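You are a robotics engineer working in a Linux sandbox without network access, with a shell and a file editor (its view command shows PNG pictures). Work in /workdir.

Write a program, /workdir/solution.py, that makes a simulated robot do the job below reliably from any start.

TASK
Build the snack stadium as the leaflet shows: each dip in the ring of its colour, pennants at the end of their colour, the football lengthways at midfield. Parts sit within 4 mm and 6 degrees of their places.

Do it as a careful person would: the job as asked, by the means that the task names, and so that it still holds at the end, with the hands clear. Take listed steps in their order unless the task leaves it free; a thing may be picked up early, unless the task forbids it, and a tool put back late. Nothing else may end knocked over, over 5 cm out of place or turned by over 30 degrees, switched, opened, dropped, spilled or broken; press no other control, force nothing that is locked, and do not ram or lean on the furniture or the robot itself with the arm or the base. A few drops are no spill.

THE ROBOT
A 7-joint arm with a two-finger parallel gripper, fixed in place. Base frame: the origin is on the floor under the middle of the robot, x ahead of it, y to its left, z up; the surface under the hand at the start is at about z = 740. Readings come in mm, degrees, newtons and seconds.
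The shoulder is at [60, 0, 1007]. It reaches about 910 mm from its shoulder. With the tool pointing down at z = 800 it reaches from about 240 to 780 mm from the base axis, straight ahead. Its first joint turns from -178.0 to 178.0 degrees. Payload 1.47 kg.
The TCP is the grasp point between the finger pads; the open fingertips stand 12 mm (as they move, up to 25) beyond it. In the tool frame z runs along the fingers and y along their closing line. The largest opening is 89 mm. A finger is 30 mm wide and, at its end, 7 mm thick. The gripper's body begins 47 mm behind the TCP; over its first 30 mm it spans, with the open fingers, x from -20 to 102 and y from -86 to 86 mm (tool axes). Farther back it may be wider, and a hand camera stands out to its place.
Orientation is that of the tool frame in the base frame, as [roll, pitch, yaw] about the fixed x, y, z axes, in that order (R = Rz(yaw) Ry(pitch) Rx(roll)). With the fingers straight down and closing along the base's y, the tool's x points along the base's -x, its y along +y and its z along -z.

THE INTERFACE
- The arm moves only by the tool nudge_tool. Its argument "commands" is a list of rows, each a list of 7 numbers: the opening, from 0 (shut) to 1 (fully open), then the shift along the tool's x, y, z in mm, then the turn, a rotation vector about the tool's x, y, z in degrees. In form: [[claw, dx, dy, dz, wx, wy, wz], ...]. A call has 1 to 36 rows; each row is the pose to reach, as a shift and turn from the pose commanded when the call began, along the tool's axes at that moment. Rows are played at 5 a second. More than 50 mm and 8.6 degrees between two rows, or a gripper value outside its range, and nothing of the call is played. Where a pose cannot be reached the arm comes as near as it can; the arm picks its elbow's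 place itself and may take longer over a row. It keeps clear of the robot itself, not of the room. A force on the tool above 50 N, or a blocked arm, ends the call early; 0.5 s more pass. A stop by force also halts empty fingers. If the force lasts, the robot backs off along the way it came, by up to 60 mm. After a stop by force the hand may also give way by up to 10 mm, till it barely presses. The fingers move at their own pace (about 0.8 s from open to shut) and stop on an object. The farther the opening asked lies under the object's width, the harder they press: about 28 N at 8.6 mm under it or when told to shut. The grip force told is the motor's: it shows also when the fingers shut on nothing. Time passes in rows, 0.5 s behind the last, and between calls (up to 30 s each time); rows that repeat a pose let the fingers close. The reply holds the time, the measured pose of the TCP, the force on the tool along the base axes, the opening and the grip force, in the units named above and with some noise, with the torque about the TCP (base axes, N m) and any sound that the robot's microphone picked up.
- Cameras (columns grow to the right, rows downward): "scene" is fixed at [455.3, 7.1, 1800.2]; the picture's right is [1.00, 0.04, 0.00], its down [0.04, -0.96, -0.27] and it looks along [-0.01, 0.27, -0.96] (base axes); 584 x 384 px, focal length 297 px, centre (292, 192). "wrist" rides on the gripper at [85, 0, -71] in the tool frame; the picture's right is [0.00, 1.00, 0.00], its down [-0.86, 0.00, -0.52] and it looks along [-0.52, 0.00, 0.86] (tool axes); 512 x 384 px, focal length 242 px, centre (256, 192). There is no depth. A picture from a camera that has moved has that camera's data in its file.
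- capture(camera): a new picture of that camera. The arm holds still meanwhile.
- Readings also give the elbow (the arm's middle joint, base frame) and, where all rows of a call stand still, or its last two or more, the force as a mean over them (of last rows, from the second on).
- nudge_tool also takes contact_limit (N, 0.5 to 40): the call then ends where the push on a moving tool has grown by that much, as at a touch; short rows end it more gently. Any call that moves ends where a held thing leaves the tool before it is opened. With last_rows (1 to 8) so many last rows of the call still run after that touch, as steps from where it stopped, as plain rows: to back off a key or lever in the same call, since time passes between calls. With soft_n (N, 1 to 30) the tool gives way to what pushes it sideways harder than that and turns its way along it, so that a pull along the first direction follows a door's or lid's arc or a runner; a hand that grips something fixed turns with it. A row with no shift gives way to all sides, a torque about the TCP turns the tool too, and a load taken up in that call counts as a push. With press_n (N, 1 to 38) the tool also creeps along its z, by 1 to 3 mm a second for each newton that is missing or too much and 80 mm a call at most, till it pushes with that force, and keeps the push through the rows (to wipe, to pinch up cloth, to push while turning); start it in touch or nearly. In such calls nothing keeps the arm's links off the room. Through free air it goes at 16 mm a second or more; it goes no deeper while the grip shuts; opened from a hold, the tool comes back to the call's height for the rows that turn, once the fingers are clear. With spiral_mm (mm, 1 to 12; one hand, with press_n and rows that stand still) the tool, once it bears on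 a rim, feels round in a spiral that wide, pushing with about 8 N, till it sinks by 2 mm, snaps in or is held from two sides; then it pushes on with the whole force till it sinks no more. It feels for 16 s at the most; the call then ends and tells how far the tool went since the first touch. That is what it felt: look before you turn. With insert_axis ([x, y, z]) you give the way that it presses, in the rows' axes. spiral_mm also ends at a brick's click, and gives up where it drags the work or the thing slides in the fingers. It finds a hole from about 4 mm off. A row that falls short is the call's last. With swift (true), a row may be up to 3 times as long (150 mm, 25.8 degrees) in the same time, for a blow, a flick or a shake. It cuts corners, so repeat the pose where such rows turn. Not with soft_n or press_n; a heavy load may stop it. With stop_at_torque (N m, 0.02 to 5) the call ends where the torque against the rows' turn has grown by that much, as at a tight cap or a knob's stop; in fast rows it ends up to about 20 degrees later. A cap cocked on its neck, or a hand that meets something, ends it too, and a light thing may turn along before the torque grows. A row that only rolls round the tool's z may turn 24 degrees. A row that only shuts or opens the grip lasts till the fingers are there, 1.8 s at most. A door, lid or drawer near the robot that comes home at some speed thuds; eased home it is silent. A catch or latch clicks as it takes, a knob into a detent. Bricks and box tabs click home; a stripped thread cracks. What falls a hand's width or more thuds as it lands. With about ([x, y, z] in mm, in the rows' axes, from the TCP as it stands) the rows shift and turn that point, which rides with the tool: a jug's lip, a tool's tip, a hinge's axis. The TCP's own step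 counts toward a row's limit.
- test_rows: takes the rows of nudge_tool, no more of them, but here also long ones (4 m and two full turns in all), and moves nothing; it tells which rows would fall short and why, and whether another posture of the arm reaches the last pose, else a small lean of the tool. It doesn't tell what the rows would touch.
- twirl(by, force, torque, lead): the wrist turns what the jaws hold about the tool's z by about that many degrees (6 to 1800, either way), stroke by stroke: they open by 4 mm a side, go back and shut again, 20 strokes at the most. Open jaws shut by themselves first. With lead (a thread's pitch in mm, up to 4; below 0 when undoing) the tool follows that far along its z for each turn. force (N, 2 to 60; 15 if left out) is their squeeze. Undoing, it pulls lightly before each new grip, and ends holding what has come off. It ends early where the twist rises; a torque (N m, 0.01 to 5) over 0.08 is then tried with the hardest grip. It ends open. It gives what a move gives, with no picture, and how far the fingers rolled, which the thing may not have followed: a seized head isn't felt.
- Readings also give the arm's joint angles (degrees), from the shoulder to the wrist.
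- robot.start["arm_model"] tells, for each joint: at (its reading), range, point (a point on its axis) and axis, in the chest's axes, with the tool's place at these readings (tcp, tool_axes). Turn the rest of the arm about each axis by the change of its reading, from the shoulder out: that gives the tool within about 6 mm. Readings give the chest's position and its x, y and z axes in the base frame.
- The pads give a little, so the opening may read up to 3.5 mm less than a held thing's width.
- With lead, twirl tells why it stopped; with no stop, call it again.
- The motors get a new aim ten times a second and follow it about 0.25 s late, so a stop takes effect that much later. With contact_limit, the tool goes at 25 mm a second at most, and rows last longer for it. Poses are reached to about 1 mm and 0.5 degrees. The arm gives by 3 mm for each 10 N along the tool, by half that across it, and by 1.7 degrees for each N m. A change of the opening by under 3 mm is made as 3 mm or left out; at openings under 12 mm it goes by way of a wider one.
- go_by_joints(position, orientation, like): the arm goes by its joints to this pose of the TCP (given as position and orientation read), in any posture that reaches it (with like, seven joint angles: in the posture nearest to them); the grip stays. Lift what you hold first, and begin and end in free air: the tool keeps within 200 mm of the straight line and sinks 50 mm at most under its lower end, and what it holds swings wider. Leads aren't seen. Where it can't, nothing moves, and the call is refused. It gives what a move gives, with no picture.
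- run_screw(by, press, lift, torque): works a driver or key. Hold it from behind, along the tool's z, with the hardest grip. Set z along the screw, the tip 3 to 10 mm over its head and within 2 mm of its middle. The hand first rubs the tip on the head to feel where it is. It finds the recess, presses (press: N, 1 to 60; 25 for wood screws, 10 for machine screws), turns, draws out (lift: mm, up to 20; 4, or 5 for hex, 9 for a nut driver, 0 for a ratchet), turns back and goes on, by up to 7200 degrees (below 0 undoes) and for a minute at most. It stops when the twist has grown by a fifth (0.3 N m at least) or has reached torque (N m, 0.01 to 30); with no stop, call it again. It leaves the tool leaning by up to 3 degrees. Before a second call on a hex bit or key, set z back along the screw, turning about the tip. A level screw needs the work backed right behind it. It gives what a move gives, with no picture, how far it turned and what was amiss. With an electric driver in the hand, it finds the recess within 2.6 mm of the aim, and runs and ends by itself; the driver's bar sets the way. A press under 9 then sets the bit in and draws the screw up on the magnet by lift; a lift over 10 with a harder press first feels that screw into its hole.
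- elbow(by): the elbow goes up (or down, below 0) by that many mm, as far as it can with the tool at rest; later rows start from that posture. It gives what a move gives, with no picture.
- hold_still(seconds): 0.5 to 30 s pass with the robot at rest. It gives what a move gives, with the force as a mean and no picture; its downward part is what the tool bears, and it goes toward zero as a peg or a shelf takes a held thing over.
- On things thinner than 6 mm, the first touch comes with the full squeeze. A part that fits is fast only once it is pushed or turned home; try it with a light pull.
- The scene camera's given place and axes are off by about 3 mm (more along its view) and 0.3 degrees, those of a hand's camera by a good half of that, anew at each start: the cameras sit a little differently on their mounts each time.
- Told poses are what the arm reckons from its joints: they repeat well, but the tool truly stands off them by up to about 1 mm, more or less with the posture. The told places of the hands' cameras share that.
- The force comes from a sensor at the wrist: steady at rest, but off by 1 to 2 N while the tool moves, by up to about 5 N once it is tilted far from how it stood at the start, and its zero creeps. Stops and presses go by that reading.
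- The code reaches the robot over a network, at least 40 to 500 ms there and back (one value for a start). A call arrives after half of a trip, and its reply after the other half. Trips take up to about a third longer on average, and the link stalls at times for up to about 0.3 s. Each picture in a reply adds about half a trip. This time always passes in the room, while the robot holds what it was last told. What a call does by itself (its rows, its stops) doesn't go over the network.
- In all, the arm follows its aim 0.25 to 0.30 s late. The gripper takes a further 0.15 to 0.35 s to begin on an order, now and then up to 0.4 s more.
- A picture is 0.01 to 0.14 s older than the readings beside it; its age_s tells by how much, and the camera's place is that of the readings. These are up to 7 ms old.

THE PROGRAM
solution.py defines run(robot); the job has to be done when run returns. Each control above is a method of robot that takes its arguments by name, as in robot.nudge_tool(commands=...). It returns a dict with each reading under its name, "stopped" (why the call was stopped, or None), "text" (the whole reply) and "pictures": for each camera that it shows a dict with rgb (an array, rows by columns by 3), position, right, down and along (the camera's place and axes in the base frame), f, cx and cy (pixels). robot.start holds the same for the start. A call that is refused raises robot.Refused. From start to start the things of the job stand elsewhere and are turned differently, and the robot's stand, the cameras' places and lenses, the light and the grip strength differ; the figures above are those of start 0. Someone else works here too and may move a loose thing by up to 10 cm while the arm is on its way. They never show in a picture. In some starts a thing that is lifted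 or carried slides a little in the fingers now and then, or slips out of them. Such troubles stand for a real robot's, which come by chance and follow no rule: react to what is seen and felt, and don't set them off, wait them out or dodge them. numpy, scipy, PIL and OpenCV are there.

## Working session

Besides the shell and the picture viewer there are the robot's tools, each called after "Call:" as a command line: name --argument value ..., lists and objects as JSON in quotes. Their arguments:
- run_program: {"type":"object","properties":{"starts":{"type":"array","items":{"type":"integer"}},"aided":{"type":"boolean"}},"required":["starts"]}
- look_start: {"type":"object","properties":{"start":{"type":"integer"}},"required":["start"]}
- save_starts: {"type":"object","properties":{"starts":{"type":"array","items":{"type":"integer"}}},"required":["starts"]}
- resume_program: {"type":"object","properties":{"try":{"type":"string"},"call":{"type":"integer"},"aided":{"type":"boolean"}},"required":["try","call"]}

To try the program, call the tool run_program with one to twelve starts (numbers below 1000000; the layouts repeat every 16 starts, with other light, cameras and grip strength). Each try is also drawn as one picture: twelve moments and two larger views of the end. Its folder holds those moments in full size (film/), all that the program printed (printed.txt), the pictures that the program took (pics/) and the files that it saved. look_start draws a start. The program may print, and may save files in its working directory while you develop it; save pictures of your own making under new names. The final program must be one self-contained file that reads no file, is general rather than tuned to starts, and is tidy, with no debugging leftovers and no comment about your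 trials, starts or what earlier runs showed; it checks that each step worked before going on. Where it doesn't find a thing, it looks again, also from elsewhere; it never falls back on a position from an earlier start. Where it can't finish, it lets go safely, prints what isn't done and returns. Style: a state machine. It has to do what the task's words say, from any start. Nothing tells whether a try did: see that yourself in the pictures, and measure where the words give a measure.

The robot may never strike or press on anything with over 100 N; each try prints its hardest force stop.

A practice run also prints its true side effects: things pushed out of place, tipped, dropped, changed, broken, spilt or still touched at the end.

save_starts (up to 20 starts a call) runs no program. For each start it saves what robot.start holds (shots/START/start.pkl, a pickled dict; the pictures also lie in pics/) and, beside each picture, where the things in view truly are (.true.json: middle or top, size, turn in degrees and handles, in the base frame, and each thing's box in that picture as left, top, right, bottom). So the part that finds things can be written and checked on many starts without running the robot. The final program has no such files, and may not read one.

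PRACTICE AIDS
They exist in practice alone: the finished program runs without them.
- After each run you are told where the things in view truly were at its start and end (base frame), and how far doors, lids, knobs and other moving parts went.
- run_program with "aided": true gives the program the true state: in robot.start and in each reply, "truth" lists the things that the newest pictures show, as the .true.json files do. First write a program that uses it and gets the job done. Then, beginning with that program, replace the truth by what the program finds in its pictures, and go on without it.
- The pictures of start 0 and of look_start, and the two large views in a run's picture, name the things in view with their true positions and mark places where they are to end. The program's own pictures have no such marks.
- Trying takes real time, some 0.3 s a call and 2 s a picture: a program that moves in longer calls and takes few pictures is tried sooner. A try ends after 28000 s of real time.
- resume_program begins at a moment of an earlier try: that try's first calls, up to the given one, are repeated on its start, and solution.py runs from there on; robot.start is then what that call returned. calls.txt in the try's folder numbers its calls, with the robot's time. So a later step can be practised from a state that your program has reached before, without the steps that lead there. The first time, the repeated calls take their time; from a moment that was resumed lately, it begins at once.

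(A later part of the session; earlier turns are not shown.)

Call:
run_program --starts '[70,71,72,73,74,75,76,77,78,79,80,81]' --aided false

```text
start 70: the program ran to its end; ended at 1055 s after 528 calls; force stops 0; side effects: none; picture: runs/055_start70/film.png
truly, at the start (base frame, mm): stadium field middle [449.0, 364.0, 761.0], turned -45.0 degrees; corner tower middle [54.0, 574.0, 778.0], turned 52.0 degrees; corner tower middle [257.0, 483.0, 778.0], turned 130.0 degrees; corner tower middle [494.0, 610.0, 778.0], turned 171.0 degrees; corner tower middle [330.0, 554.0, 778.0], turned 1.0 degrees; long stadium wall middle [256.0, 572.0, 777.0], turned 42.0 degrees; long stadium wall middle [229.0, 601.0, 777.0], turned 42.0 degrees; short stadium wall middle [202.0, 631.0, 777.0], turned 42.0 degrees; short stadium wall middle [175.0, 660.0, 777.0], turned 42.0 degrees; salsa dip middle [602.0, 172.0, 758.0], turned -44.0 degrees; guacamole dip middle [456.0, 92.0, 758.0], turned -74.0 degrees; queso dip middle [642.0, 100.0, 758.0], turned -32.0 degrees; sour cream dip middle [548.0, 65.0, 758.0], turned -49.0 degrees; goal post middle [831.0, 299.0, 792.0], turned 158.0 degrees; goal post middle [679.0, 306.0, 792.0], turned 136.0 degrees; scoreboard middle [665.0, 186.0, 767.0], turned -46.0 degrees
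truly, at the end (base frame, mm): stadium field middle [449.0, 364.0, 761.0], turned -45.0 degrees; corner tower middle [477.0, 180.0, 789.0], turned 45.0 degrees; corner tower middle [265.0, 392.0, 789.0], turned 135.0 degrees; corner tower middle [633.0, 336.0, 789.0], turned 135.0 degrees; corner tower middle [420.0, 548.0, 789.0], turned -45.0 degrees; long stadium wall middle [371.0, 286.0, 781.0], turned -45.0 degrees; long stadium wall middle [526.0, 442.0, 781.0], turned -45.0 degrees; short stadium wall middle [342.0, 470.0, 781.0], turned 45.0 degrees; short stadium wall middle [554.0, 258.0, 781.0], turned 45.0 degrees; salsa dip middle [457.0, 460.0, 770.0], turned -7.0 degrees; guacamole dip middle [545.0, 373.0, 770.0], turned -39.0 degrees; queso dip middle [353.0, 355.0, 770.0], turned -57.0 degrees; sour cream dip middle [441.0, 268.0, 770.0], turned -31.0 degrees; goal post middle [528.0, 284.0, 804.0], turned 135.0 degrees; goal post middle [369.0, 444.0, 804.0], turned 135.0 degrees; scoreboard middle [526.0, 442.0, 823.0], turned -45.0 degrees
The snack stadium is built.

start 71: the program ran to its end; ended at 1406 s after 608 calls; force stops 0; side effects: none; picture: runs/055_start71/film.png
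truly, at the start (base frame, mm): stadium field middle [548.0, 92.0, 761.0], turned -170.0 degrees; corner tower middle [436.0, 324.0, 778.0], turned -58.0 degrees; corner tower middle [621.0, 301.0, 778.0], turned 41.0 degrees; corner tower middle [512.0, 290.0, 778.0], turned -115.0 degrees; corner tower middle [383.0, 419.0, 778.0], turned 138.0 degrees; long stadium wall middle [566.0, 375.0, 777.0], turned 2.0 degrees; long stadium wall middle [564.0, 415.0, 777.0], turned 2.0 degrees; short stadium wall middle [563.0, 455.0, 777.0], turned 2.0 degrees; short stadium wall middle [561.0, 495.0, 777.0], turned 2.0 degrees; salsa dip middle [487.0, -128.0, 758.0], turned -76.0 degrees; guacamole dip middle [394.0, -122.0, 758.0], turned 0.0 degrees; queso dip middle [493.0, -260.0, 758.0], turned -105.0 degrees; sour cream dip middle [414.0, -238.0, 758.0], turned -162.0 degrees; goal post middle [604.0, -107.0, 792.0], turned -98.0 degrees; goal post middle [690.0, -150.0, 792.0], turned -43.0 degrees; scoreboard middle [829.0, -184.0, 767.0], turned 179.0 degrees
truly, at the end (base frame, mm): stadium field middle [549.0, 93.0, 761.0], turned -170.0 degrees; corner tower middle [381.0, 175.0, 789.0], turned -170.0 degrees; corner tower middle [716.0, 11.0, 789.0], turned 9.0 degrees; corner tower middle [420.0, -42.0, 789.0], turned -170.0 degrees; corner tower middle [677.0, 227.0, 789.0], turned 10.0 degrees; long stadium wall middle [567.0, -16.0, 781.0], turned 10.0 degrees; long stadium wall middle [529.0, 201.0, 781.0], turned 10.0 degrees; short stadium wall middle [696.0, 118.0, 781.0], turned 100.0 degrees; short stadium wall middle [401.0, 66.0, 781.0], turned 100.0 degrees; salsa dip middle [622.0, 31.0, 770.0], turned -51.0 degrees; guacamole dip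 middle [501.0, 9.0, 770.0], turned 11.0 degrees; queso dip middle [598.0, 177.0, 770.0], turned 38.0 degrees; sour cream dip middle [475.0, 155.0, 770.0], turned -108.0 degrees; goal post middle [437.0, 73.0, 804.0], turned 10.0 degrees; goal post middle [660.0, 113.0, 804.0], turned 10.0 degrees; scoreboard middle [567.0, -16.0, 823.0], turned -170.0 degrees
The snack stadium is built.

start 72: the program ran to its end; ended at 1143 s after 530 calls; force stops 0; side effects: none; picture: runs/055_start72/film.png
truly, at the start (base frame, mm): stadium field middle [335.0, 340.0, 761.0], turned -41.0 degrees; corner tower middle [91.0, 405.0, 778.0], turned 97.0 degrees; corner tower middle [166.0, 481.0, 778.0], turned -52.0 degrees; corner tower middle [360.0, 594.0, 778.0], turned -94.0 degrees; corner tower middle [469.0, 486.0, 778.0], turned 100.0 degrees; long stadium wall middle [161.0, 568.0, 777.0], turned 37.0 degrees; long stadium wall middle [137.0, 600.0, 777.0], turned 37.0 degrees; short stadium wall middle [113.0, 632.0, 777.0], turned 37.0 degrees; short stadium wall middle [89.0, 664.0, 777.0], turned 37.0 degrees; salsa dip middle [501.0, 160.0, 758.0], turned 105.0 degrees; guacamole dip middle [400.0, 61.0, 758.0], turned -74.0 degrees; queso dip middle [545.0, 74.0, 758.0], turned -44.0 degrees; sour cream dip middle [455.0, -3.0, 758.0], turned -127.0 degrees; goal post middle [567.0, 244.0, 792.0], turned 5.0 degrees; goal post middle [658.0, 321.0, 792.0], turned -82.0 degrees; scoreboard middle [627.0, 153.0, 767.0], turned -59.0 degrees
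truly, at the end (base frame, mm): stadium field middle [335.0, 340.0, 761.0], turned -41.0 degrees; corner tower middle [520.0, 323.0, 789.0], turned 49.0 degrees; corner tower middle [375.0, 158.0, 789.0], turned -41.0 degrees; corner tower middle [150.0, 357.0, 789.0], turned -132.0 degrees; corner tower middle [295.0, 521.0, 789.0], turned 139.0 degrees; long stadium wall middle [263.0, 257.0, 781.0], turned 139.0 degrees; long stadium wall middle [408.0, 422.0, 781.0], turned 139.0 degrees; short stadium wall middle [447.0, 240.0, 781.0], turned 49.0 degrees; short stadium wall middle [223.0, 438.0, 781.0], turned 49.0 degrees; salsa dip middle [338.0, 437.0, 770.0], turned 151.0 degrees; guacamole dip middle [430.0, 355.0, 770.0], turned -46.0 degrees; queso dip middle [240.0, 326.0, 770.0], turned 19.0 degrees; sour cream dip middle [333.0, 243.0, 770.0], turned -80.0 degrees; goal post middle [419.0, 265.0, 804.0], turned -41.0 degrees; goal post middle [250.0, 414.0, 804.0], turned -41.0 degrees; scoreboard middle [407.0, 422.0, 823.0], turned 139.0 degrees
The snack stadium is built.

start 73: the program ran to its end; ended at 1195 s after 524 calls; force stops 0; side effects: none; picture: runs/055_start73/film.png
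truly, at the start (base frame, mm): stadium field middle [405.0, 21.0, 761.0], turned -90.0 degrees; corner tower middle [320.0, 259.0, 778.0], turned -164.0 degrees; corner tower middle [410.0, 261.0, 778.0], turned 5.0 degrees; corner tower middle [665.0, 293.0, 778.0], turned -77.0 degrees; corner tower middle [573.0, 236.0, 778.0], turned -124.0 degrees; long stadium wall middle [395.0, 335.0, 777.0], turned -10.0 degrees; long stadium wall middle [401.0, 375.0, 777.0], turned -10.0 degrees; short stadium wall middle [408.0, 414.0, 777.0], turned -10.0 degrees; short stadium wall middle [415.0, 453.0, 777.0], turned -10.0 degrees; salsa dip middle [376.0, -197.0, 758.0], turned -96.0 degrees; guacamole dip middle [303.0, -193.0, 758.0], turned -87.0 degrees; queso dip middle [383.0, -267.0, 758.0], turned -1.0 degrees; sour cream dip middle [277.0, -282.0, 758.0], turned -95.0 degrees; goal post middle [591.0, -41.0, 792.0], turned 113.0 degrees; goal post middle [619.0, -267.0, 792.0], turned 80.0 degrees; scoreboard middle [598.0, -137.0, 767.0], turned -91.0 degrees
truly, at the end (base frame, mm): stadium field middle [405.0, 21.0, 761.0], turned -90.0 degrees; corner tower middle [516.0, -129.0, 789.0], turned -180.0 degrees; corner tower middle [296.0, -130.0, 789.0], turned 0.0 degrees; corner tower middle [294.0, 170.0, 789.0], turned -91.0 degrees; corner tower middle [514.0, 171.0, 789.0], turned 179.0 degrees; long stadium wall middle [515.0, 21.0, 781.0], turned 90.0 degrees; long stadium wall middle [295.0, 20.0, 781.0], turned 90.0 degrees; short stadium wall middle [404.0, 170.0, 781.0], turned 1.0 degrees; short stadium wall middle [405.0, -129.0, 781.0], turned 0.0 degrees; salsa dip middle [479.0, 83.0, 770.0], turned -38.0 degrees; guacamole dip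 middle [480.0, -41.0, 770.0], turned -11.0 degrees; queso dip middle [331.0, 83.0, 770.0], turned 90.0 degrees; sour cream dip middle [332.0, -42.0, 770.0], turned -48.0 degrees; goal post middle [404.0, 133.0, 804.0], turned 90.0 degrees; goal post middle [405.0, -92.0, 804.0], turned 91.0 degrees; scoreboard middle [514.0, 22.0, 823.0], turned 91.0 degrees
The snack stadium is built.

start 74: the program ran to its end; ended at 1701 s after 717 calls; force stops 0; side effects: none; picture: runs/055_start74/film.png
truly, at the start (base frame, mm): stadium field middle [343.0, 400.0, 761.0], turned -45.0 degrees; corner tower middle [153.0, 502.0, 778.0], turned -34.0 degrees; corner tower middle [155.0, 349.0, 778.0], turned -16.0 degrees; corner tower middle [303.0, 657.0, 778.0], turned 26.0 degrees; corner tower middle [467.0, 559.0, 778.0], turned 14.0 degrees; long stadium wall middle [140.0, 618.0, 777.0], turned 53.0 degrees; long stadium wall middle [108.0, 643.0, 777.0], turned 53.0 degrees; short stadium wall middle [76.0, 667.0, 777.0], turned 53.0 degrees; short stadium wall middle [44.0, 691.0, 777.0], turned 53.0 degrees; salsa dip middle [517.0, 240.0, 758.0], turned -142.0 degrees; guacamole dip middle [419.0, 159.0, 758.0], turned -39.0 degrees; queso dip middle [560.0, 183.0, 758.0], turned -39.0 degrees; sour cream dip middle [515.0, 87.0, 758.0], turned -23.0 degrees; goal post middle [618.0, 434.0, 792.0], turned 154.0 degrees; goal post middle [518.0, 478.0, 792.0], turned 96.0 degrees; scoreboard middle [629.0, 115.0, 767.0], turned 178.0 degrees
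truly, at the end (base frame, mm): stadium field middle [343.0, 400.0, 761.0], turned -45.0 degrees; corner tower middle [371.0, 216.0, 789.0], turned -45.0 degrees; corner tower middle [527.0, 371.0, 789.0], turned -45.0 degrees; corner tower middle [315.0, 583.0, 789.0], turned 46.0 degrees; corner tower middle [159.0, 428.0, 789.0], turned 43.0 degrees; long stadium wall middle [265.0, 321.0, 781.0], turned -45.0 degrees; long stadium wall middle [421.0, 477.0, 781.0], turned 135.0 degrees; short stadium wall middle [238.0, 505.0, 781.0], turned -135.0 degrees; short stadium wall middle [448.0, 293.0, 781.0], turned 45.0 degrees; salsa dip middle [352.0, 496.0, 770.0], turned -62.0 degrees; guacamole dip middle [440.0, 408.0, 770.0], turned 32.0 degrees; queso dip middle [247.0, 392.0, 770.0], turned -65.0 degrees; sour cream dip middle [335.0, 304.0, 770.0], turned 23.0 degrees; goal post middle [263.0, 479.0, 804.0], turned 135.0 degrees; goal post middle [423.0, 320.0, 804.0], turned 135.0 degrees; scoreboard middle [421.0, 477.0, 823.0], turned -45.0 degrees
Interrupted in CARRY: stopped in row 10: the held thing left the tool; the commanded pose is now the measured one
Interrupted in APPROACH: the arm fell short
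The snack stadium is built.

start 75: the program ran to its end; ended at 1146 s after 526 calls; force stops 0; side effects: none; picture: runs/055_start75/film.png
truly, at the start (base frame, mm): stadium field middle [404.0, 336.0, 761.0], turned -41.0 degrees; corner tower middle [125.0, 399.0, 778.0], turned -145.0 degrees; corner tower middle [251.0, 508.0, 778.0], turned 88.0 degrees; corner tower middle [488.0, 549.0, 778.0], turned 73.0 degrees; corner tower middle [590.0, 444.0, 778.0], turned 164.0 degrees; long stadium wall middle [173.0, 523.0, 777.0], turned 45.0 degrees; long stadium wall middle [145.0, 551.0, 777.0], turned 45.0 degrees; short stadium wall middle [117.0, 580.0, 777.0], turned 45.0 degrees; short stadium wall middle [89.0, 608.0, 777.0], turned 45.0 degrees; salsa dip middle [541.0, 162.0, 758.0], turned -40.0 degrees; guacamole dip middle [475.0, 77.0, 758.0], turned 141.0 degrees; queso dip middle [612.0, 70.0, 758.0], turned -32.0 degrees; sour cream dip middle [533.0, 16.0, 758.0], turned 63.0 degrees; goal post middle [657.0, 368.0, 792.0], turned 12.0 degrees; goal post middle [647.0, 249.0, 792.0], turned 39.0 degrees; scoreboard middle [751.0, 306.0, 767.0], turned -69.0 degrees
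truly, at the end (base frame, mm): stadium field middle [404.0, 336.0, 761.0], turned -41.0 degrees; corner tower middle [219.0, 353.0, 789.0], turned 138.0 degrees; corner tower middle [364.0, 518.0, 789.0], turned 48.0 degrees; corner tower middle [589.0, 319.0, 789.0], turned 49.0 degrees; corner tower middle [444.0, 155.0, 789.0], turned 139.0 degrees; long stadium wall middle [331.0, 253.0, 781.0], turned -41.0 degrees; long stadium wall middle [476.0, 418.0, 781.0], turned -41.0 degrees; short stadium wall middle [291.0, 435.0, 781.0], turned 49.0 degrees; short stadium wall middle [516.0, 237.0, 781.0], turned 48.0 degrees; salsa dip middle [407.0, 433.0, 770.0], turned 46.0 degrees; guacamole dip middle [500.0, 351.0, 770.0], turned 163.0 degrees; queso dip middle [309.0, 322.0, 770.0], turned 113.0 degrees; sour cream dip middle [402.0, 239.0, 770.0], turned 101.0 degrees; goal post middle [489.0, 261.0, 804.0], turned -41.0 degrees; goal post middle [319.0, 410.0, 804.0], turned 138.0 degrees; scoreboard middle [477.0, 418.0, 823.0], turned 138.0 degrees
The snack stadium is built.

start 76: the program ran to its end; ended at 1933 s after 867 calls; force stops 0; side effects: none; picture: runs/055_start76/film.png
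truly, at the start (base frame, mm): stadium field middle [383.0, 375.0, 761.0], turned -46.0 degrees; corner tower middle [155.0, 459.0, 778.0], turned 60.0 degrees; corner tower middle [430.0, 622.0, 778.0], turned 68.0 degrees; corner tower middle [202.0, 492.0, 778.0], turned -47.0 degrees; corner tower middle [349.0, 703.0, 778.0], turned -13.0 degrees; long stadium wall middle [200.0, 596.0, 777.0], turned 46.0 degrees; long stadium wall middle [171.0, 624.0, 777.0], turned 46.0 degrees; short stadium wall middle [142.0, 651.0, 777.0], turned 46.0 degrees; short stadium wall middle [113.0, 679.0, 777.0], turned 46.0 degrees; salsa dip middle [500.0, 187.0, 758.0], turned 143.0 degrees; guacamole dip middle [448.0, 111.0, 758.0], turned -43.0 degrees; queso dip middle [572.0, 118.0, 758.0], turned -45.0 degrees; sour cream dip middle [515.0, 79.0, 758.0], turned -51.0 degrees; goal post middle [573.0, 235.0, 792.0], turned -48.0 degrees; goal post middle [611.0, 452.0, 792.0], turned 88.0 degrees; scoreboard middle [727.0, 310.0, 767.0], turned -174.0 degrees
truly, at the end (base frame, mm): stadium field middle [383.0, 375.0, 761.0], turned -46.0 degrees; corner tower middle [200.0, 406.0, 789.0], turned 43.0 degrees; corner tower middle [409.0, 191.0, 789.0], turned 44.0 degrees; corner tower middle [567.0, 345.0, 789.0], turned 44.0 degrees; corner tower middle [357.0, 559.0, 789.0], turned -46.0 degrees; long stadium wall middle [304.0, 299.0, 781.0], turned 134.0 degrees; long stadium wall middle [462.0, 452.0, 781.0], turned 134.0 degrees; short stadium wall middle [487.0, 268.0, 781.0], turned 44.0 degrees; short stadium wall middle [278.0, 482.0, 781.0], turned 44.0 degrees; salsa dip middle [393.0, 472.0, 770.0], turned -156.0 degrees; guacamole dip middle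 [480.0, 384.0, 770.0], turned -11.0 degrees; queso dip middle [287.0, 368.0, 770.0], turned 1.0 degrees; sour cream dip middle [374.0, 279.0, 770.0], turned -18.0 degrees; goal post middle [462.0, 294.0, 804.0], turned -46.0 degrees; goal post middle [304.0, 456.0, 804.0], turned 134.0 degrees; scoreboard middle [462.0, 451.0, 823.0], turned -46.0 degrees
Interrupted in CARRY: stopped in row 8: the held thing left the tool; the commanded pose is now the measured one
Interrupted in CARRY: stopped in row 11: the held thing left the tool; the commanded pose is now the measured one
Interrupted in CARRY: stopped in row 5: the held thing left the tool; the commanded pose is now the measured one
The snack stadium is built.

start 77: the program ran to its end; ended at 1042 s after 457 calls; force stops 0; side effects: none; picture: runs/055_start77/film.png
truly, at the start (base frame, mm): stadium field middle [349.0, 329.0, 761.0], turned -45.0 degrees; corner tower middle [80.0, 386.0, 778.0], turned -46.0 degrees; corner tower middle [156.0, 450.0, 778.0], turned -45.0 degrees; corner tower middle [463.0, 477.0, 778.0], turned -152.0 degrees; corner tower middle [241.0, 523.0, 778.0], turned 101.0 degrees; long stadium wall middle [156.0, 547.0, 777.0], turned 42.0 degrees; long stadium wall middle [130.0, 576.0, 777.0], turned 42.0 degrees; short stadium wall middle [103.0, 606.0, 777.0], turned 42.0 degrees; short stadium wall middle [76.0, 636.0, 777.0], turned 42.0 degrees; salsa dip middle [503.0, 157.0, 758.0], turned -37.0 degrees; guacamole dip middle [430.0, 104.0, 758.0], turned -36.0 degrees; queso dip middle [539.0, 62.0, 758.0], turned -29.0 degrees; sour cream dip middle [481.0, -45.0, 758.0], turned -116.0 degrees; goal post middle [614.0, 336.0, 792.0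], turned 66.0 degrees; goal post middle [674.0, 265.0, 792.0], turned -157.0 degrees; scoreboard middle [586.0, 107.0, 767.0], turned -46.0 degrees
truly, at the end (base frame, mm): stadium field middle [349.0, 329.0, 761.0], turned -45.0 degrees; corner tower middle [165.0, 359.0, 789.0], turned -46.0 degrees; corner tower middle [376.0, 145.0, 789.0], turned -43.0 degrees; corner tower middle [533.0, 300.0, 789.0], turned -135.0 degrees; corner tower middle [322.0, 513.0, 789.0], turned 44.0 degrees; long stadium wall middle [270.0, 252.0, 781.0], turned 134.0 degrees; long stadium wall middle [428.0, 405.0, 781.0], turned 135.0 degrees; short stadium wall middle [230.0, 533.0, 743.0], turned 41.0 degrees; short stadium wall middle [243.0, 435.0, 781.0], turned 45.0 degrees; salsa dip middle [359.0, 426.0, 770.0], turned 30.0 degrees; guacamole dip middle [446.0, 338.0, 770.0], turned 31.0 degrees; queso dip middle [254.0, 322.0, 770.0], turned 31.0 degrees; sour cream dip middle [340.0, 233.0, 770.0], turned -66.0 degrees; goal post middle [428.0, 249.0, 804.0], turned 135.0 degrees; goal post middle [270.0, 409.0, 804.0], turned 134.0 degrees; scoreboard middle [586.0, 107.0, 767.0], turned -46.0 degrees
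Interrupted in CARRY: stopped in row 17: the held thing left the tool; the commanded pose is now the measured one
Not done: the short wall at (150, 0) on the board
Not done: the scoreboard at (0, 110) on the board
Not done: the blue pennant at (-150, 110) on the board
Not done: the orange pennant at (150, 110) on the board
Not done: the orange pennant at (150, -110) on the board
Not done: the blue pennant at (-150, -110) on the board

start 78: the program ran to its end; ended at 1159 s after 567 calls; force stops 0; side effects: none; picture: runs/055_start78/film.png
truly, at the start (base frame, mm): stadium field middle [312.0, 387.0, 761.0], turned -44.0 degrees; corner tower middle [69.0, 448.0, 778.0], turned -39.0 degrees; corner tower middle [263.0, 652.0, 778.0], turned -3.0 degrees; corner tower middle [143.0, 522.0, 778.0], turned 124.0 degrees; corner tower middle [387.0, 572.0, 778.0], turned -18.0 degrees; long stadium wall middle [99.0, 569.0, 777.0], turned 40.0 degrees; long stadium wall middle [74.0, 600.0, 777.0], turned 40.0 degrees; short stadium wall middle [48.0, 631.0, 777.0], turned 40.0 degrees; short stadium wall middle [23.0, 662.0, 777.0], turned 40.0 degrees; salsa dip middle [429.0, 188.0, 758.0], turned -102.0 degrees; guacamole dip middle [380.0, 116.0, 758.0], turned 75.0 degrees; queso dip middle [502.0, 113.0, 758.0], turned -35.0 degrees; sour cream dip middle [441.0, 58.0, 758.0], turned -32.0 degrees; goal post middle [800.0, 261.0, 792.0], turned -178.0 degrees; goal post middle [554.0, 248.0, 792.0], turned -129.0 degrees; scoreboard middle [605.0, 161.0, 767.0], turned -45.0 degrees
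truly, at the end (base frame, mm): stadium field middle [312.0, 387.0, 761.0], turned -44.0 degrees; corner tower middle [344.0, 204.0, 789.0], turned -44.0 degrees; corner tower middle [127.0, 412.0, 789.0], turned -44.0 degrees; corner tower middle [280.0, 570.0, 789.0], turned 45.0 degrees; corner tower middle [496.0, 362.0, 789.0], turned -44.0 degrees; long stadium wall middle [235.0, 307.0, 781.0], turned 136.0 degrees; long stadium wall middle [388.0, 466.0, 781.0], turned 136.0 degrees; short stadium wall middle [419.0, 283.0, 781.0], turned 46.0 degrees; short stadium wall middle [203.0, 490.0, 781.0], turned 46.0 degrees; salsa dip middle [319.0, 484.0, 770.0], turned -24.0 degrees; guacamole dip middle [408.0, 398.0, 770.0], turned 106.0 degrees; queso dip middle [216.0, 377.0, 770.0], turned 43.0 degrees; sour cream dip middle [306.0, 291.0, 770.0], turned 14.0 degrees; goal post middle [230.0, 466.0, 804.0], turned -44.0 degrees; goal post middle [393.0, 308.0, 804.0], turned -44.0 degrees; scoreboard middle [387.0, 467.0, 823.0], turned 136.0 degrees
The snack stadium is built.

start 79: the program ran to its end; ended at 1607 s after 662 calls; force stops 0; side effects: none; picture: runs/055_start79/film.png
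truly, at the start (base frame, mm): stadium field middle [425.0, 90.0, 761.0], turned -90.0 degrees; corner tower middle [626.0, 303.0, 778.0], turned -103.0 degrees; corner tower middle [310.0, 331.0, 778.0], turned -12.0 degrees; corner tower middle [447.0, 311.0, 778.0], turned -86.0 degrees; corner tower middle [616.0, 189.0, 778.0], turned 162.0 degrees; long stadium wall middle [484.0, 385.0, 777.0], turned 1.0 degrees; long stadium wall middle [483.0, 425.0, 777.0], turned 1.0 degrees; short stadium wall middle [483.0, 465.0, 777.0], turned 1.0 degrees; short stadium wall middle [482.0, 505.0, 777.0], turned 1.0 degrees; salsa dip middle [408.0, -150.0, 758.0], turned -163.0 degrees; guacamole dip middle [289.0, -141.0, 758.0], turned -73.0 degrees; queso dip middle [385.0, -235.0, 758.0], turned -76.0 degrees; sour cream dip middle [277.0, -262.0, 758.0], turned -92.0 degrees; goal post middle [253.0, 21.0, 792.0], turned 159.0 degrees; goal post middle [642.0, 27.0, 792.0], turned 118.0 degrees; scoreboard middle [496.0, -158.0, 767.0], turned -93.0 degrees
truly, at the end (base frame, mm): stadium field middle [425.0, 90.0, 761.0], turned -90.0 degrees; corner tower middle [315.0, 240.0, 789.0], turned -90.0 degrees; corner tower middle [535.0, -60.0, 789.0], turned -89.0 degrees; corner tower middle [315.0, -60.0, 789.0], turned -90.0 degrees; corner tower middle [535.0, 240.0, 789.0], turned -180.0 degrees; long stadium wall middle [315.0, 90.0, 781.0], turned 90.0 degrees; long stadium wall middle [535.0, 90.0, 781.0], turned 90.0 degrees; short stadium wall middle [425.0, 240.0, 781.0], turned 0.0 degrees; short stadium wall middle [425.0, -60.0, 781.0], turned 0.0 degrees; salsa dip middle [500.0, 152.0, 770.0], turned -131.0 degrees; guacamole dip middle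 [500.0, 29.0, 770.0], turned -43.0 degrees; queso dip middle [351.0, 152.0, 770.0], turned -14.0 degrees; sour cream dip middle [351.0, 28.0, 770.0], turned -45.0 degrees; goal post middle [425.0, 203.0, 804.0], turned 90.0 degrees; goal post middle [425.0, -23.0, 804.0], turned 90.0 degrees; scoreboard middle [534.0, 90.0, 823.0], turned -90.0 degrees
Interrupted in CARRY: stopped in row 5: the held thing left the tool; the commanded pose is now the measured one
The snack stadium is built.

start 80: the program ran to its end; ended at 1248 s after 525 calls; force stops 0; side effects: none; picture: runs/055_start80/film.png
truly, at the start (base frame, mm): stadium field middle [363.0, 322.0, 761.0], turned -45.0 degrees; corner tower middle [128.0, 437.0, 778.0], turned -80.0 degrees; corner tower middle [226.0, 529.0, 778.0], turned -32.0 degrees; corner tower middle [502.0, 532.0, 778.0], turned 21.0 degrees; corner tower middle [356.0, 610.0, 778.0], turned -23.0 degrees; long stadium wall middle [174.0, 572.0, 777.0], turned 41.0 degrees; long stadium wall middle [148.0, 602.0, 777.0], turned 41.0 degrees; short stadium wall middle [121.0, 632.0, 777.0], turned 41.0 degrees; short stadium wall middle [95.0, 662.0, 777.0], turned 41.0 degrees; salsa dip middle [512.0, 170.0, 758.0], turned -45.0 degrees; guacamole dip middle [463.0, 105.0, 758.0], turned -74.0 degrees; queso dip middle [604.0, 77.0, 758.0], turned -42.0 degrees; sour cream dip middle [508.0, 19.0, 758.0], turned -41.0 degrees; goal post middle [765.0, 302.0, 792.0], turned -16.0 degrees; goal post middle [617.0, 332.0, 792.0], turned -180.0 degrees; scoreboard middle [617.0, 151.0, 767.0], turned 131.0 degrees
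truly, at the end (base frame, mm): stadium field middle [363.0, 322.0, 761.0], turned -45.0 degrees; corner tower middle [333.0, 506.0, 789.0], turned -135.0 degrees; corner tower middle [547.0, 295.0, 789.0], turned -45.0 degrees; corner tower middle [179.0, 349.0, 789.0], turned 44.0 degrees; corner tower middle [393.0, 138.0, 789.0], turned -43.0 degrees; long stadium wall middle [285.0, 244.0, 781.0], turned 135.0 degrees; long stadium wall middle [440.0, 400.0, 781.0], turned 135.0 degrees; short stadium wall middle [469.0, 217.0, 781.0], turned 45.0 degrees; short stadium wall middle [255.0, 427.0, 781.0], turned 46.0 degrees; salsa dip middle [372.0, 419.0, 770.0], turned 43.0 degrees; guacamole dip middle [459.0, 332.0, 770.0], turned -123.0 degrees; queso dip middle [267.0, 313.0, 770.0], turned -30.0 degrees; sour cream dip middle [356.0, 226.0, 770.0], turned -15.0 degrees; goal post middle [282.0, 401.0, 804.0], turned -45.0 degrees; goal post middle [443.0, 243.0, 804.0], turned 135.0 degrees; scoreboard middle [439.0, 401.0, 823.0], turned -45.0 degrees
The snack stadium is built.

start 81: the program ran to its end; ended at 1690 s after 666 calls; force stops 0; side effects: none; picture: runs/055_start81/film.png
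truly, at the start (base frame, mm): stadium field middle [419.0, 416.0, 761.0], turned -43.0 degrees; corner tower middle [162.0, 469.0, 778.0], turned 151.0 degrees; corner tower middle [233.0, 534.0, 778.0], turned -55.0 degrees; corner tower middle [382.0, 707.0, 778.0], turned 101.0 degrees; corner tower middle [296.0, 608.0, 778.0], turned -174.0 degrees; long stadium wall middle [203.0, 601.0, 777.0], turned 45.0 degrees; long stadium wall middle [175.0, 629.0, 777.0], turned 45.0 degrees; short stadium wall middle [147.0, 658.0, 777.0], turned 45.0 degrees; short stadium wall middle [119.0, 686.0, 777.0], turned 45.0 degrees; salsa dip middle [521.0, 202.0, 758.0], turned 132.0 degrees; guacamole dip middle [484.0, 136.0, 758.0], turned -151.0 degrees; queso dip middle [597.0, 155.0, 758.0], turned 128.0 degrees; sour cream dip middle [560.0, 87.0, 758.0], turned -62.0 degrees; goal post middle [636.0, 465.0, 792.0], turned -45.0 degrees; goal post middle [709.0, 372.0, 792.0], turned 91.0 degrees; scoreboard middle [653.0, 181.0, 767.0], turned -47.0 degrees
truly, at the end (base frame, mm): stadium field middle [419.0, 416.0, 761.0], turned -43.0 degrees; corner tower middle [454.0, 233.0, 789.0], turned 138.0 degrees; corner tower middle [604.0, 395.0, 789.0], turned -43.0 degrees; corner tower middle [384.0, 599.0, 789.0], turned 47.0 degrees; corner tower middle [234.0, 438.0, 789.0], turned 137.0 degrees; long stadium wall middle [344.0, 335.0, 781.0], turned 137.0 degrees; long stadium wall middle [494.0, 497.0, 781.0], turned 137.0 degrees; short stadium wall middle [309.0, 518.0, 781.0], turned 47.0 degrees; short stadium wall middle [529.0, 314.0, 781.0], turned 47.0 degrees; salsa dip middle [424.0, 513.0, 770.0], turned -158.0 degrees; guacamole dip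 middle [516.0, 429.0, 770.0], turned -128.0 degrees; queso dip middle [324.0, 404.0, 770.0], turned 103.0 degrees; sour cream dip middle [414.0, 320.0, 770.0], turned -23.0 degrees; goal post middle [502.0, 339.0, 804.0], turned -43.0 degrees; goal post middle [337.0, 493.0, 804.0], turned 137.0 degrees; scoreboard middle [493.0, 497.0, 823.0], turned 137.0 degrees
The snack stadium is built.
```

```bash
cd /workdir && cat dev/final_check.py && cat dev/ends.py && ls runs | tail -20
```

```text
"""Offline: measure football and pennants in a run's last pictures, and cut the pennants out."""
import sys,glob,json; sys.path.insert(0,'dev')
import replay
from replay import *
rows=[]; st=pickle.load(open('shots/0/start.pkl','rb')); told=Job(replay._FR(st)).arm.told_mount
def blob(p,B):
    """Centroid and long axis of the brown patch, at the height of the football's widest outline."""
    g=lattice(span(-60,60,.5),span(-36,36,.5)); uv=p.project(apply(B,np.c_[g,np.full(len(g),DECK+.5+FOOTBALL_AXIS)])).reshape(241,145,2)
    r,b,_=tint(sample(p.image,uv)); m=(r>0.05).astype(np.uint8); m=cv2.morphologyEx(m,cv2.MORPH_OPEN,np.ones((5,5)))
    c=max(cv2.findContours(m,cv2.RETR_EXTERNAL,cv2.CHAIN_APPROX_NONE)[0],key=cv2.contourArea); M=cv2.moments(cv2.convexHull(c))
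    return M['m01']/M['m00']*.5-60,M['m10']/M['m00']*.5-36,np.degrees(.5*np.arctan2(2*M['mu11'],M['mu02']-M['mu20']))
for r in sorted(glob.glob('runs/'+sys.argv[1]+'*'),key=lambda r:int(r.split('start')[1])):
    run=r.split('/')[1]; S=shots(run); W,a,b=begin(run); mount=inv(told_camera(S[1]))@a[0].camera
    gains=white_balance([Picture(c,told_camera(c),told_camera(c)@inv(told),89,np.ones(3)) for c in S[1:12]])
    pics=[]
    for f in sorted(glob.glob(r+'/pics/*_wrist.json'),key=lambda f:int(f.split('/')[-1].split('_')[0]))[-4:]:
        c=json.load(open(f)); c['rgb']=np.array(Image.open(f[:-4]+'png').convert('RGB'))
        pics.append((Picture(c,told_camera(c)@mount,told_camera(c)@inv(told),89,gains),c['rgb']))
    P=[p for p,_ in pics]; slots=leaflet_steps(); B=W.board.at
    B=fit(BOARD.shape,B,P,(3,3,1,.3,.3,2),[(s.kind.shape,B@s.seat) for s in slots]).at
    out=['ball blob x %.1f y %.1f yaw %.1f'%tuple(np.mean([blob(p,B) for p in P],0))];tiles=[]
    for s in slots:
        if s.step in(4,8):
            seat=B@s.seat; others=[(t.kind.shape,B@t.seat) for t in slots if t is not s]; sh=s.kind.shape
            f=max((fit(sh,seat@turn('z',y),P,(4,4,4,2,2,4) if s.step==8 else (4,4,1,.5,.5,4),others,seat@sh.middle,(4,3,2,1.5,1.5)) for y in range(-24,25,4)),key=lambda f:f.support)
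            d=((f.at-seat)@sh.middle)[:3,3]
            out.append('%s %.1f z%.1f %.1f%s s%.2f'%(s.kind.name[:2],norm(d[:2]),d[2],gap(seat,f.at)[1],'deg' if gap(seat,f.at)[1]<5 else 'DEG!!',f.support))
            if s.step==8:
                def merit(p):
                    pts=apply(seat,sh.corners[::3])
                    return p[0].inside(p[0].project(pts)).mean()+0.3*abs(unit(p[0].eye-seat[:3,3])@seat[:3,1])-hidden(pts,p[0].eye,p[0].fingers,0).mean()
                p,rgb=max(pics,key=merit); u,v=p.project(apply(seat,(15,0,55))).round().astype(int)
                t=cv2.resize(np.pad(rgb,((200,200),(200,200),(0,0)))[v+140:v+260,u+140:u+260,::-1],None,fx=1.5,fy=1.5,interpolation=cv2.INTER_CUBIC)
                tip=(p.project(apply(seat,(48.8,0,70.2)))-(u-60,v-60)+.5)*1.5; cv2.circle(t,tuple(tip.round().astype(int)),6,(255,0,255),1)
                if not tiles: cv2.putText(t,run.split('start')[1],(2,16),0,.6,(255,0,255),2)
                tiles.append(t)
    print(run,' | '.join(out),flush=True); rows.append(np.hstack(tiles))
while len(rows)%2: rows.append(0*rows[0])
cv2.imwrite('tmp/o.png',np.vstack([np.hstack([rows[i],np.full((180,12,3),255,np.uint8),rows[i+1]]) for i in range(0,len(rows),2)]))
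"""contact sheet of the end state: per run, a plan view made from the last inspection pictures + the scene end picture"""
import sys,glob,json; import cv2,numpy as np
tiles=[]
for r in sorted(glob.glob('runs/'+sys.argv[1]+'*'),key=lambda r:int(r.split('start')[1])):
    if len(sys.argv)>2 and r.split('start')[1] not in sys.argv[2:]: continue
    fs=sorted(glob.glob(r+'/pics/*_wrist.png'),key=lambda f:int(f.split('/')[-1].split('_')[0]))
    im=cv2.imread(fs[-2])[:300,56:456]; cv2.putText(im,r.split('start')[1],(4,20),0,.7,(255,0,255),2); tiles.append(im)
while len(tiles)%4: tiles.append(0*tiles[0])
cv2.imwrite('tmp/o.png',np.vstack([np.hstack(tiles[i:i+4]) for i in range(0,len(tiles),4)]))
050_start66
050_start67
050_start68
050_start69
051_start64
052_start63
053_start64
054_start51
055_start70
055_start71
055_start72
055_start73
055_start74
055_start75
055_start76
055_start77
055_start78
055_start79
055_start80
055_start81
```

```bash
cd /workdir && cat runs/055_start77/printed.txt; wc -l runs/055_start77/calls.txt; ls runs/055_start77; ls runs/055_start77/pics | wc -l
```

```text
Interrupted in CARRY: stopped in row 17: the held thing left the tool; the commanded pose is now the measured one
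Not done: the short wall at (150, 0) on the board
Not done: the scoreboard at (0, 110) on the board
Not done: the blue pennant at (-150, 110) on the board
Not done: the orange pennant at (150, 110) on the board
Not done: the orange pennant at (150, -110) on the board
Not done: the blue pennant at (-150, -110) on the board
457 runs/055_start77/calls.txt
calls.txt
film
film.png
pics
printed.txt
solution.py
254
```

View /workdir/runs/055_start77/film.png

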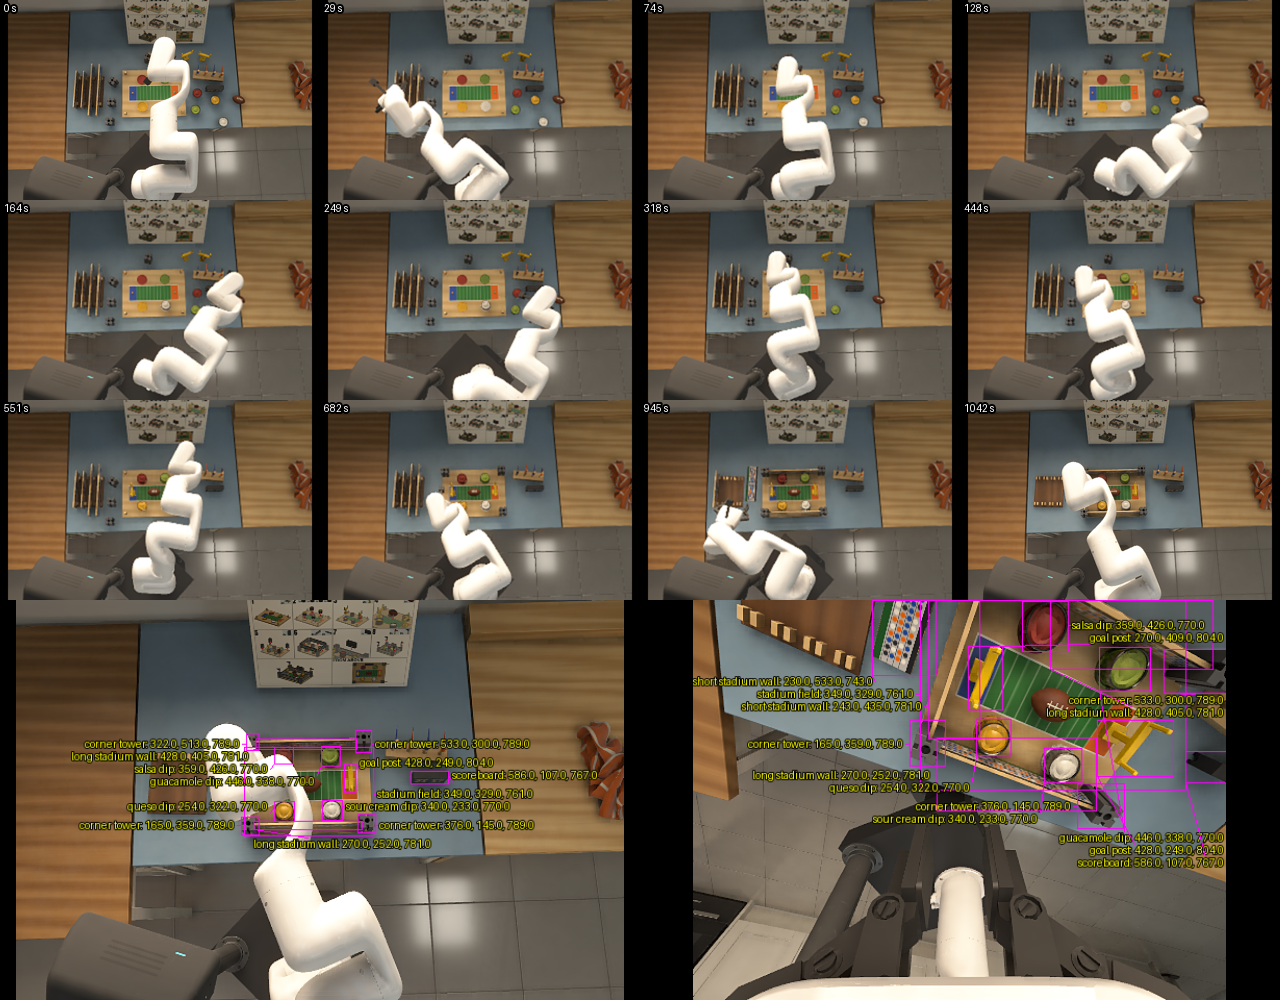

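```bash
cd /workdir && timeout 550 python dev/final_check.py 055 2>&1 | grep -v gains
```

```text
055_start70 ball blob x -2.0 y 0.7 yaw -0.4 | fo 2.2 z0.4 0.3deg s0.98 | bl 0.2 z1.5 1.8deg s0.82 | or 0.4 z1.1 0.4deg s0.90 | or 1.2 z2.4 0.9deg s0.78 | bl 1.0 z1.6 0.3deg s0.81
055_start71 ball blob x 0.7 y 0.3 yaw 0.4 | fo 0.9 z0.4 0.1deg s0.97 | bl 1.1 z1.7 0.4deg s0.86 | or 1.1 z3.7 0.8deg s0.86 | or 0.5 z2.8 2.6deg s0.82 | bl 1.1 z3.8 0.9deg s0.82
055_start72 ball blob x 1.8 y 0.7 yaw 0.1 | fo 1.8 z0.4 0.2deg s0.99 | bl 1.0 z0.1 0.2deg s0.91 | or 1.3 z1.6 1.4deg s0.90 | or 1.5 z-0.7 0.8deg s0.84 | bl 1.2 z1.1 1.2deg s0.84
055_start73 ball blob x 0.8 y 1.6 yaw -0.4 | fo 1.4 z0.9 1.0deg s0.83 | bl 0.5 z2.6 0.8deg s0.77 | or 1.9 z3.5 0.6deg s0.82 | or 0.9 z2.1 1.4deg s0.72 | bl 0.8 z3.4 0.9deg s0.70
055_start74 ball blob x 1.3 y 1.4 yaw -0.6 | fo 1.8 z0.6 0.4deg s0.96 | bl 0.4 z1.5 0.4deg s0.81 | or 0.7 z1.8 0.2deg s0.86 | or 0.5 z1.6 0.9deg s0.80 | bl 0.1 z1.3 0.1deg s0.82
055_start75 ball blob x -0.9 y 0.7 yaw -0.4 | fo 0.9 z0.8 0.7deg s0.97 | bl 1.3 z1.1 1.0deg s0.85 | or 1.5 z0.3 2.0deg s0.80 | or 1.6 z3.6 0.4deg s0.77 | bl 0.6 z2.6 0.7deg s0.80
055_start76 ball blob x 2.4 y 0.8 yaw -1.0 | fo 2.3 z0.7 1.0deg s0.99 | bl 1.6 z1.0 0.6deg s0.83 | or 1.1 z3.1 0.6deg s0.79 | or 2.2 z-0.0 0.4deg s0.78 | bl 1.3 z1.3 0.8deg s0.77
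Traceback (most recent call last):
  File "/workdir/dev/final_check.py", line 33, in <module>
    t=cv2.resize(np.pad(rgb,((200,200),(200,200),(0,0)))[v+140:v+260,u+140:u+260,::-1],None,fx=1.5,fy=1.5,interpolation=cv2.INTER_CUBIC)
cv2.error: OpenCV(4.12.0) /io/opencv/modules/imgproc/src/resize.cpp:4208: error: (-215:Assertion failed) !ssize.empty() in function 'resize'
```

```bash
cd /workdir && sed -i "s|run=r.split('/')\[1\]; S=shots(run)|run=r.split('/')[1]\n    if len(sys.argv)>2 and run.split('start')[1] not in sys.argv[2:]: continue\n    S=shots(run)|" dev/final_check.py && timeout 550 python dev/final_check.py 055 78 79 80 81 2>&1 | grep -v gains
```

```text
055_start78 ball blob x 1.2 y -0.4 yaw -0.4 | fo 1.2 z0.5 0.8deg s0.93 | bl 0.9 z4.0 1.8deg s0.80 | or 0.8 z1.5 0.4deg s0.81 | or 0.2 z1.8 0.4deg s0.82 | bl 2.1 z0.0 0.6deg s0.79
055_start79 ball blob x 1.1 y 0.3 yaw -1.7 | fo 1.2 z0.9 1.2deg s0.97 | bl 1.5 z2.1 0.9deg s0.90 | or 1.2 z2.2 0.5deg s0.90 | or 2.0 z2.9 0.6deg s0.83 | bl 1.2 z2.2 0.9deg s0.90
055_start80 ball blob x 0.3 y -0.1 yaw 0.7 | fo 0.3 z0.4 0.8deg s0.97 | bl 0.5 z1.9 0.6deg s0.91 | or 1.5 z1.9 0.6deg s0.89 | or 1.0 z2.1 0.3deg s0.83 | bl 0.7 z1.9 1.2deg s0.82
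055_start81 ball blob x 0.6 y 0.0 yaw 1.6 | fo 0.7 z0.3 1.4deg s0.98 | bl 1.0 z-0.1 0.4deg s0.90 | or 0.8 z0.6 1.3deg s0.90 | or 0.5 z0.7 0.1deg s0.86 | bl 0.7 z0.5 0.8deg s0.84
```

```bash
cd /workdir && tail -45 runs/055_start77/calls.txt | cut -c1-220; wc -l src/*.py
```

```text
413 911.1 s capture
414 925.3 s nudge_tool
415 925.6 s test_rows
416 927.6 s nudge_tool
417 927.9 s capture
418 928.3 s test_rows
419 933.5 s nudge_tool
420 933.8 s capture
421 934.2 s test_rows
422 939.0 s nudge_tool
423 939.3 s capture
424 939.8 s test_rows
425 944.5 s nudge_tool
426 944.8 s capture
427 945.2 s test_rows
428 950.6 s nudge_tool
429 950.9 s capture
430 963.0 s test_rows
431 968.7 s nudge_tool
432 969.0 s capture
433 971.9 s nudge_tool
434 973.5 s nudge_tool
435 973.7 s capture
436 976.0 s nudge_tool
437 977.6 s nudge_tool
438 977.8 s capture
439 980.2 s nudge_tool
440 982.3 s nudge_tool
441 988.0 s nudge_tool
442 988.2 s capture
443 989.7 s nudge_tool
444 991.3 s nudge_tool
445 991.5 s capture
446 993.8 s nudge_tool
447 1000.2 s nudge_tool
448 1007.2 s nudge_tool
449 1013.8 s nudge_tool
450 1020.4 s nudge_tool
451 1022.8 s nudge_tool
452 1024.8 s nudge_tool
453 1027.6 s nudge_tool
454 1027.9 s capture
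455 1035.2 s nudge_tool
456 1036.3 s go_by_joints
457 1041.7 s nudge_tool
    13 src/_head.py
    74 src/a_geometry.py
   329 src/b_shapes.py
   308 src/c_vision.py
   135 src/d_parts.py
   112 src/e_hunt.py
   226 src/e_world.py
   160 src/f_arm.py
   161 src/g_plan.py
   641 src/h_job.py
  2159 total
```

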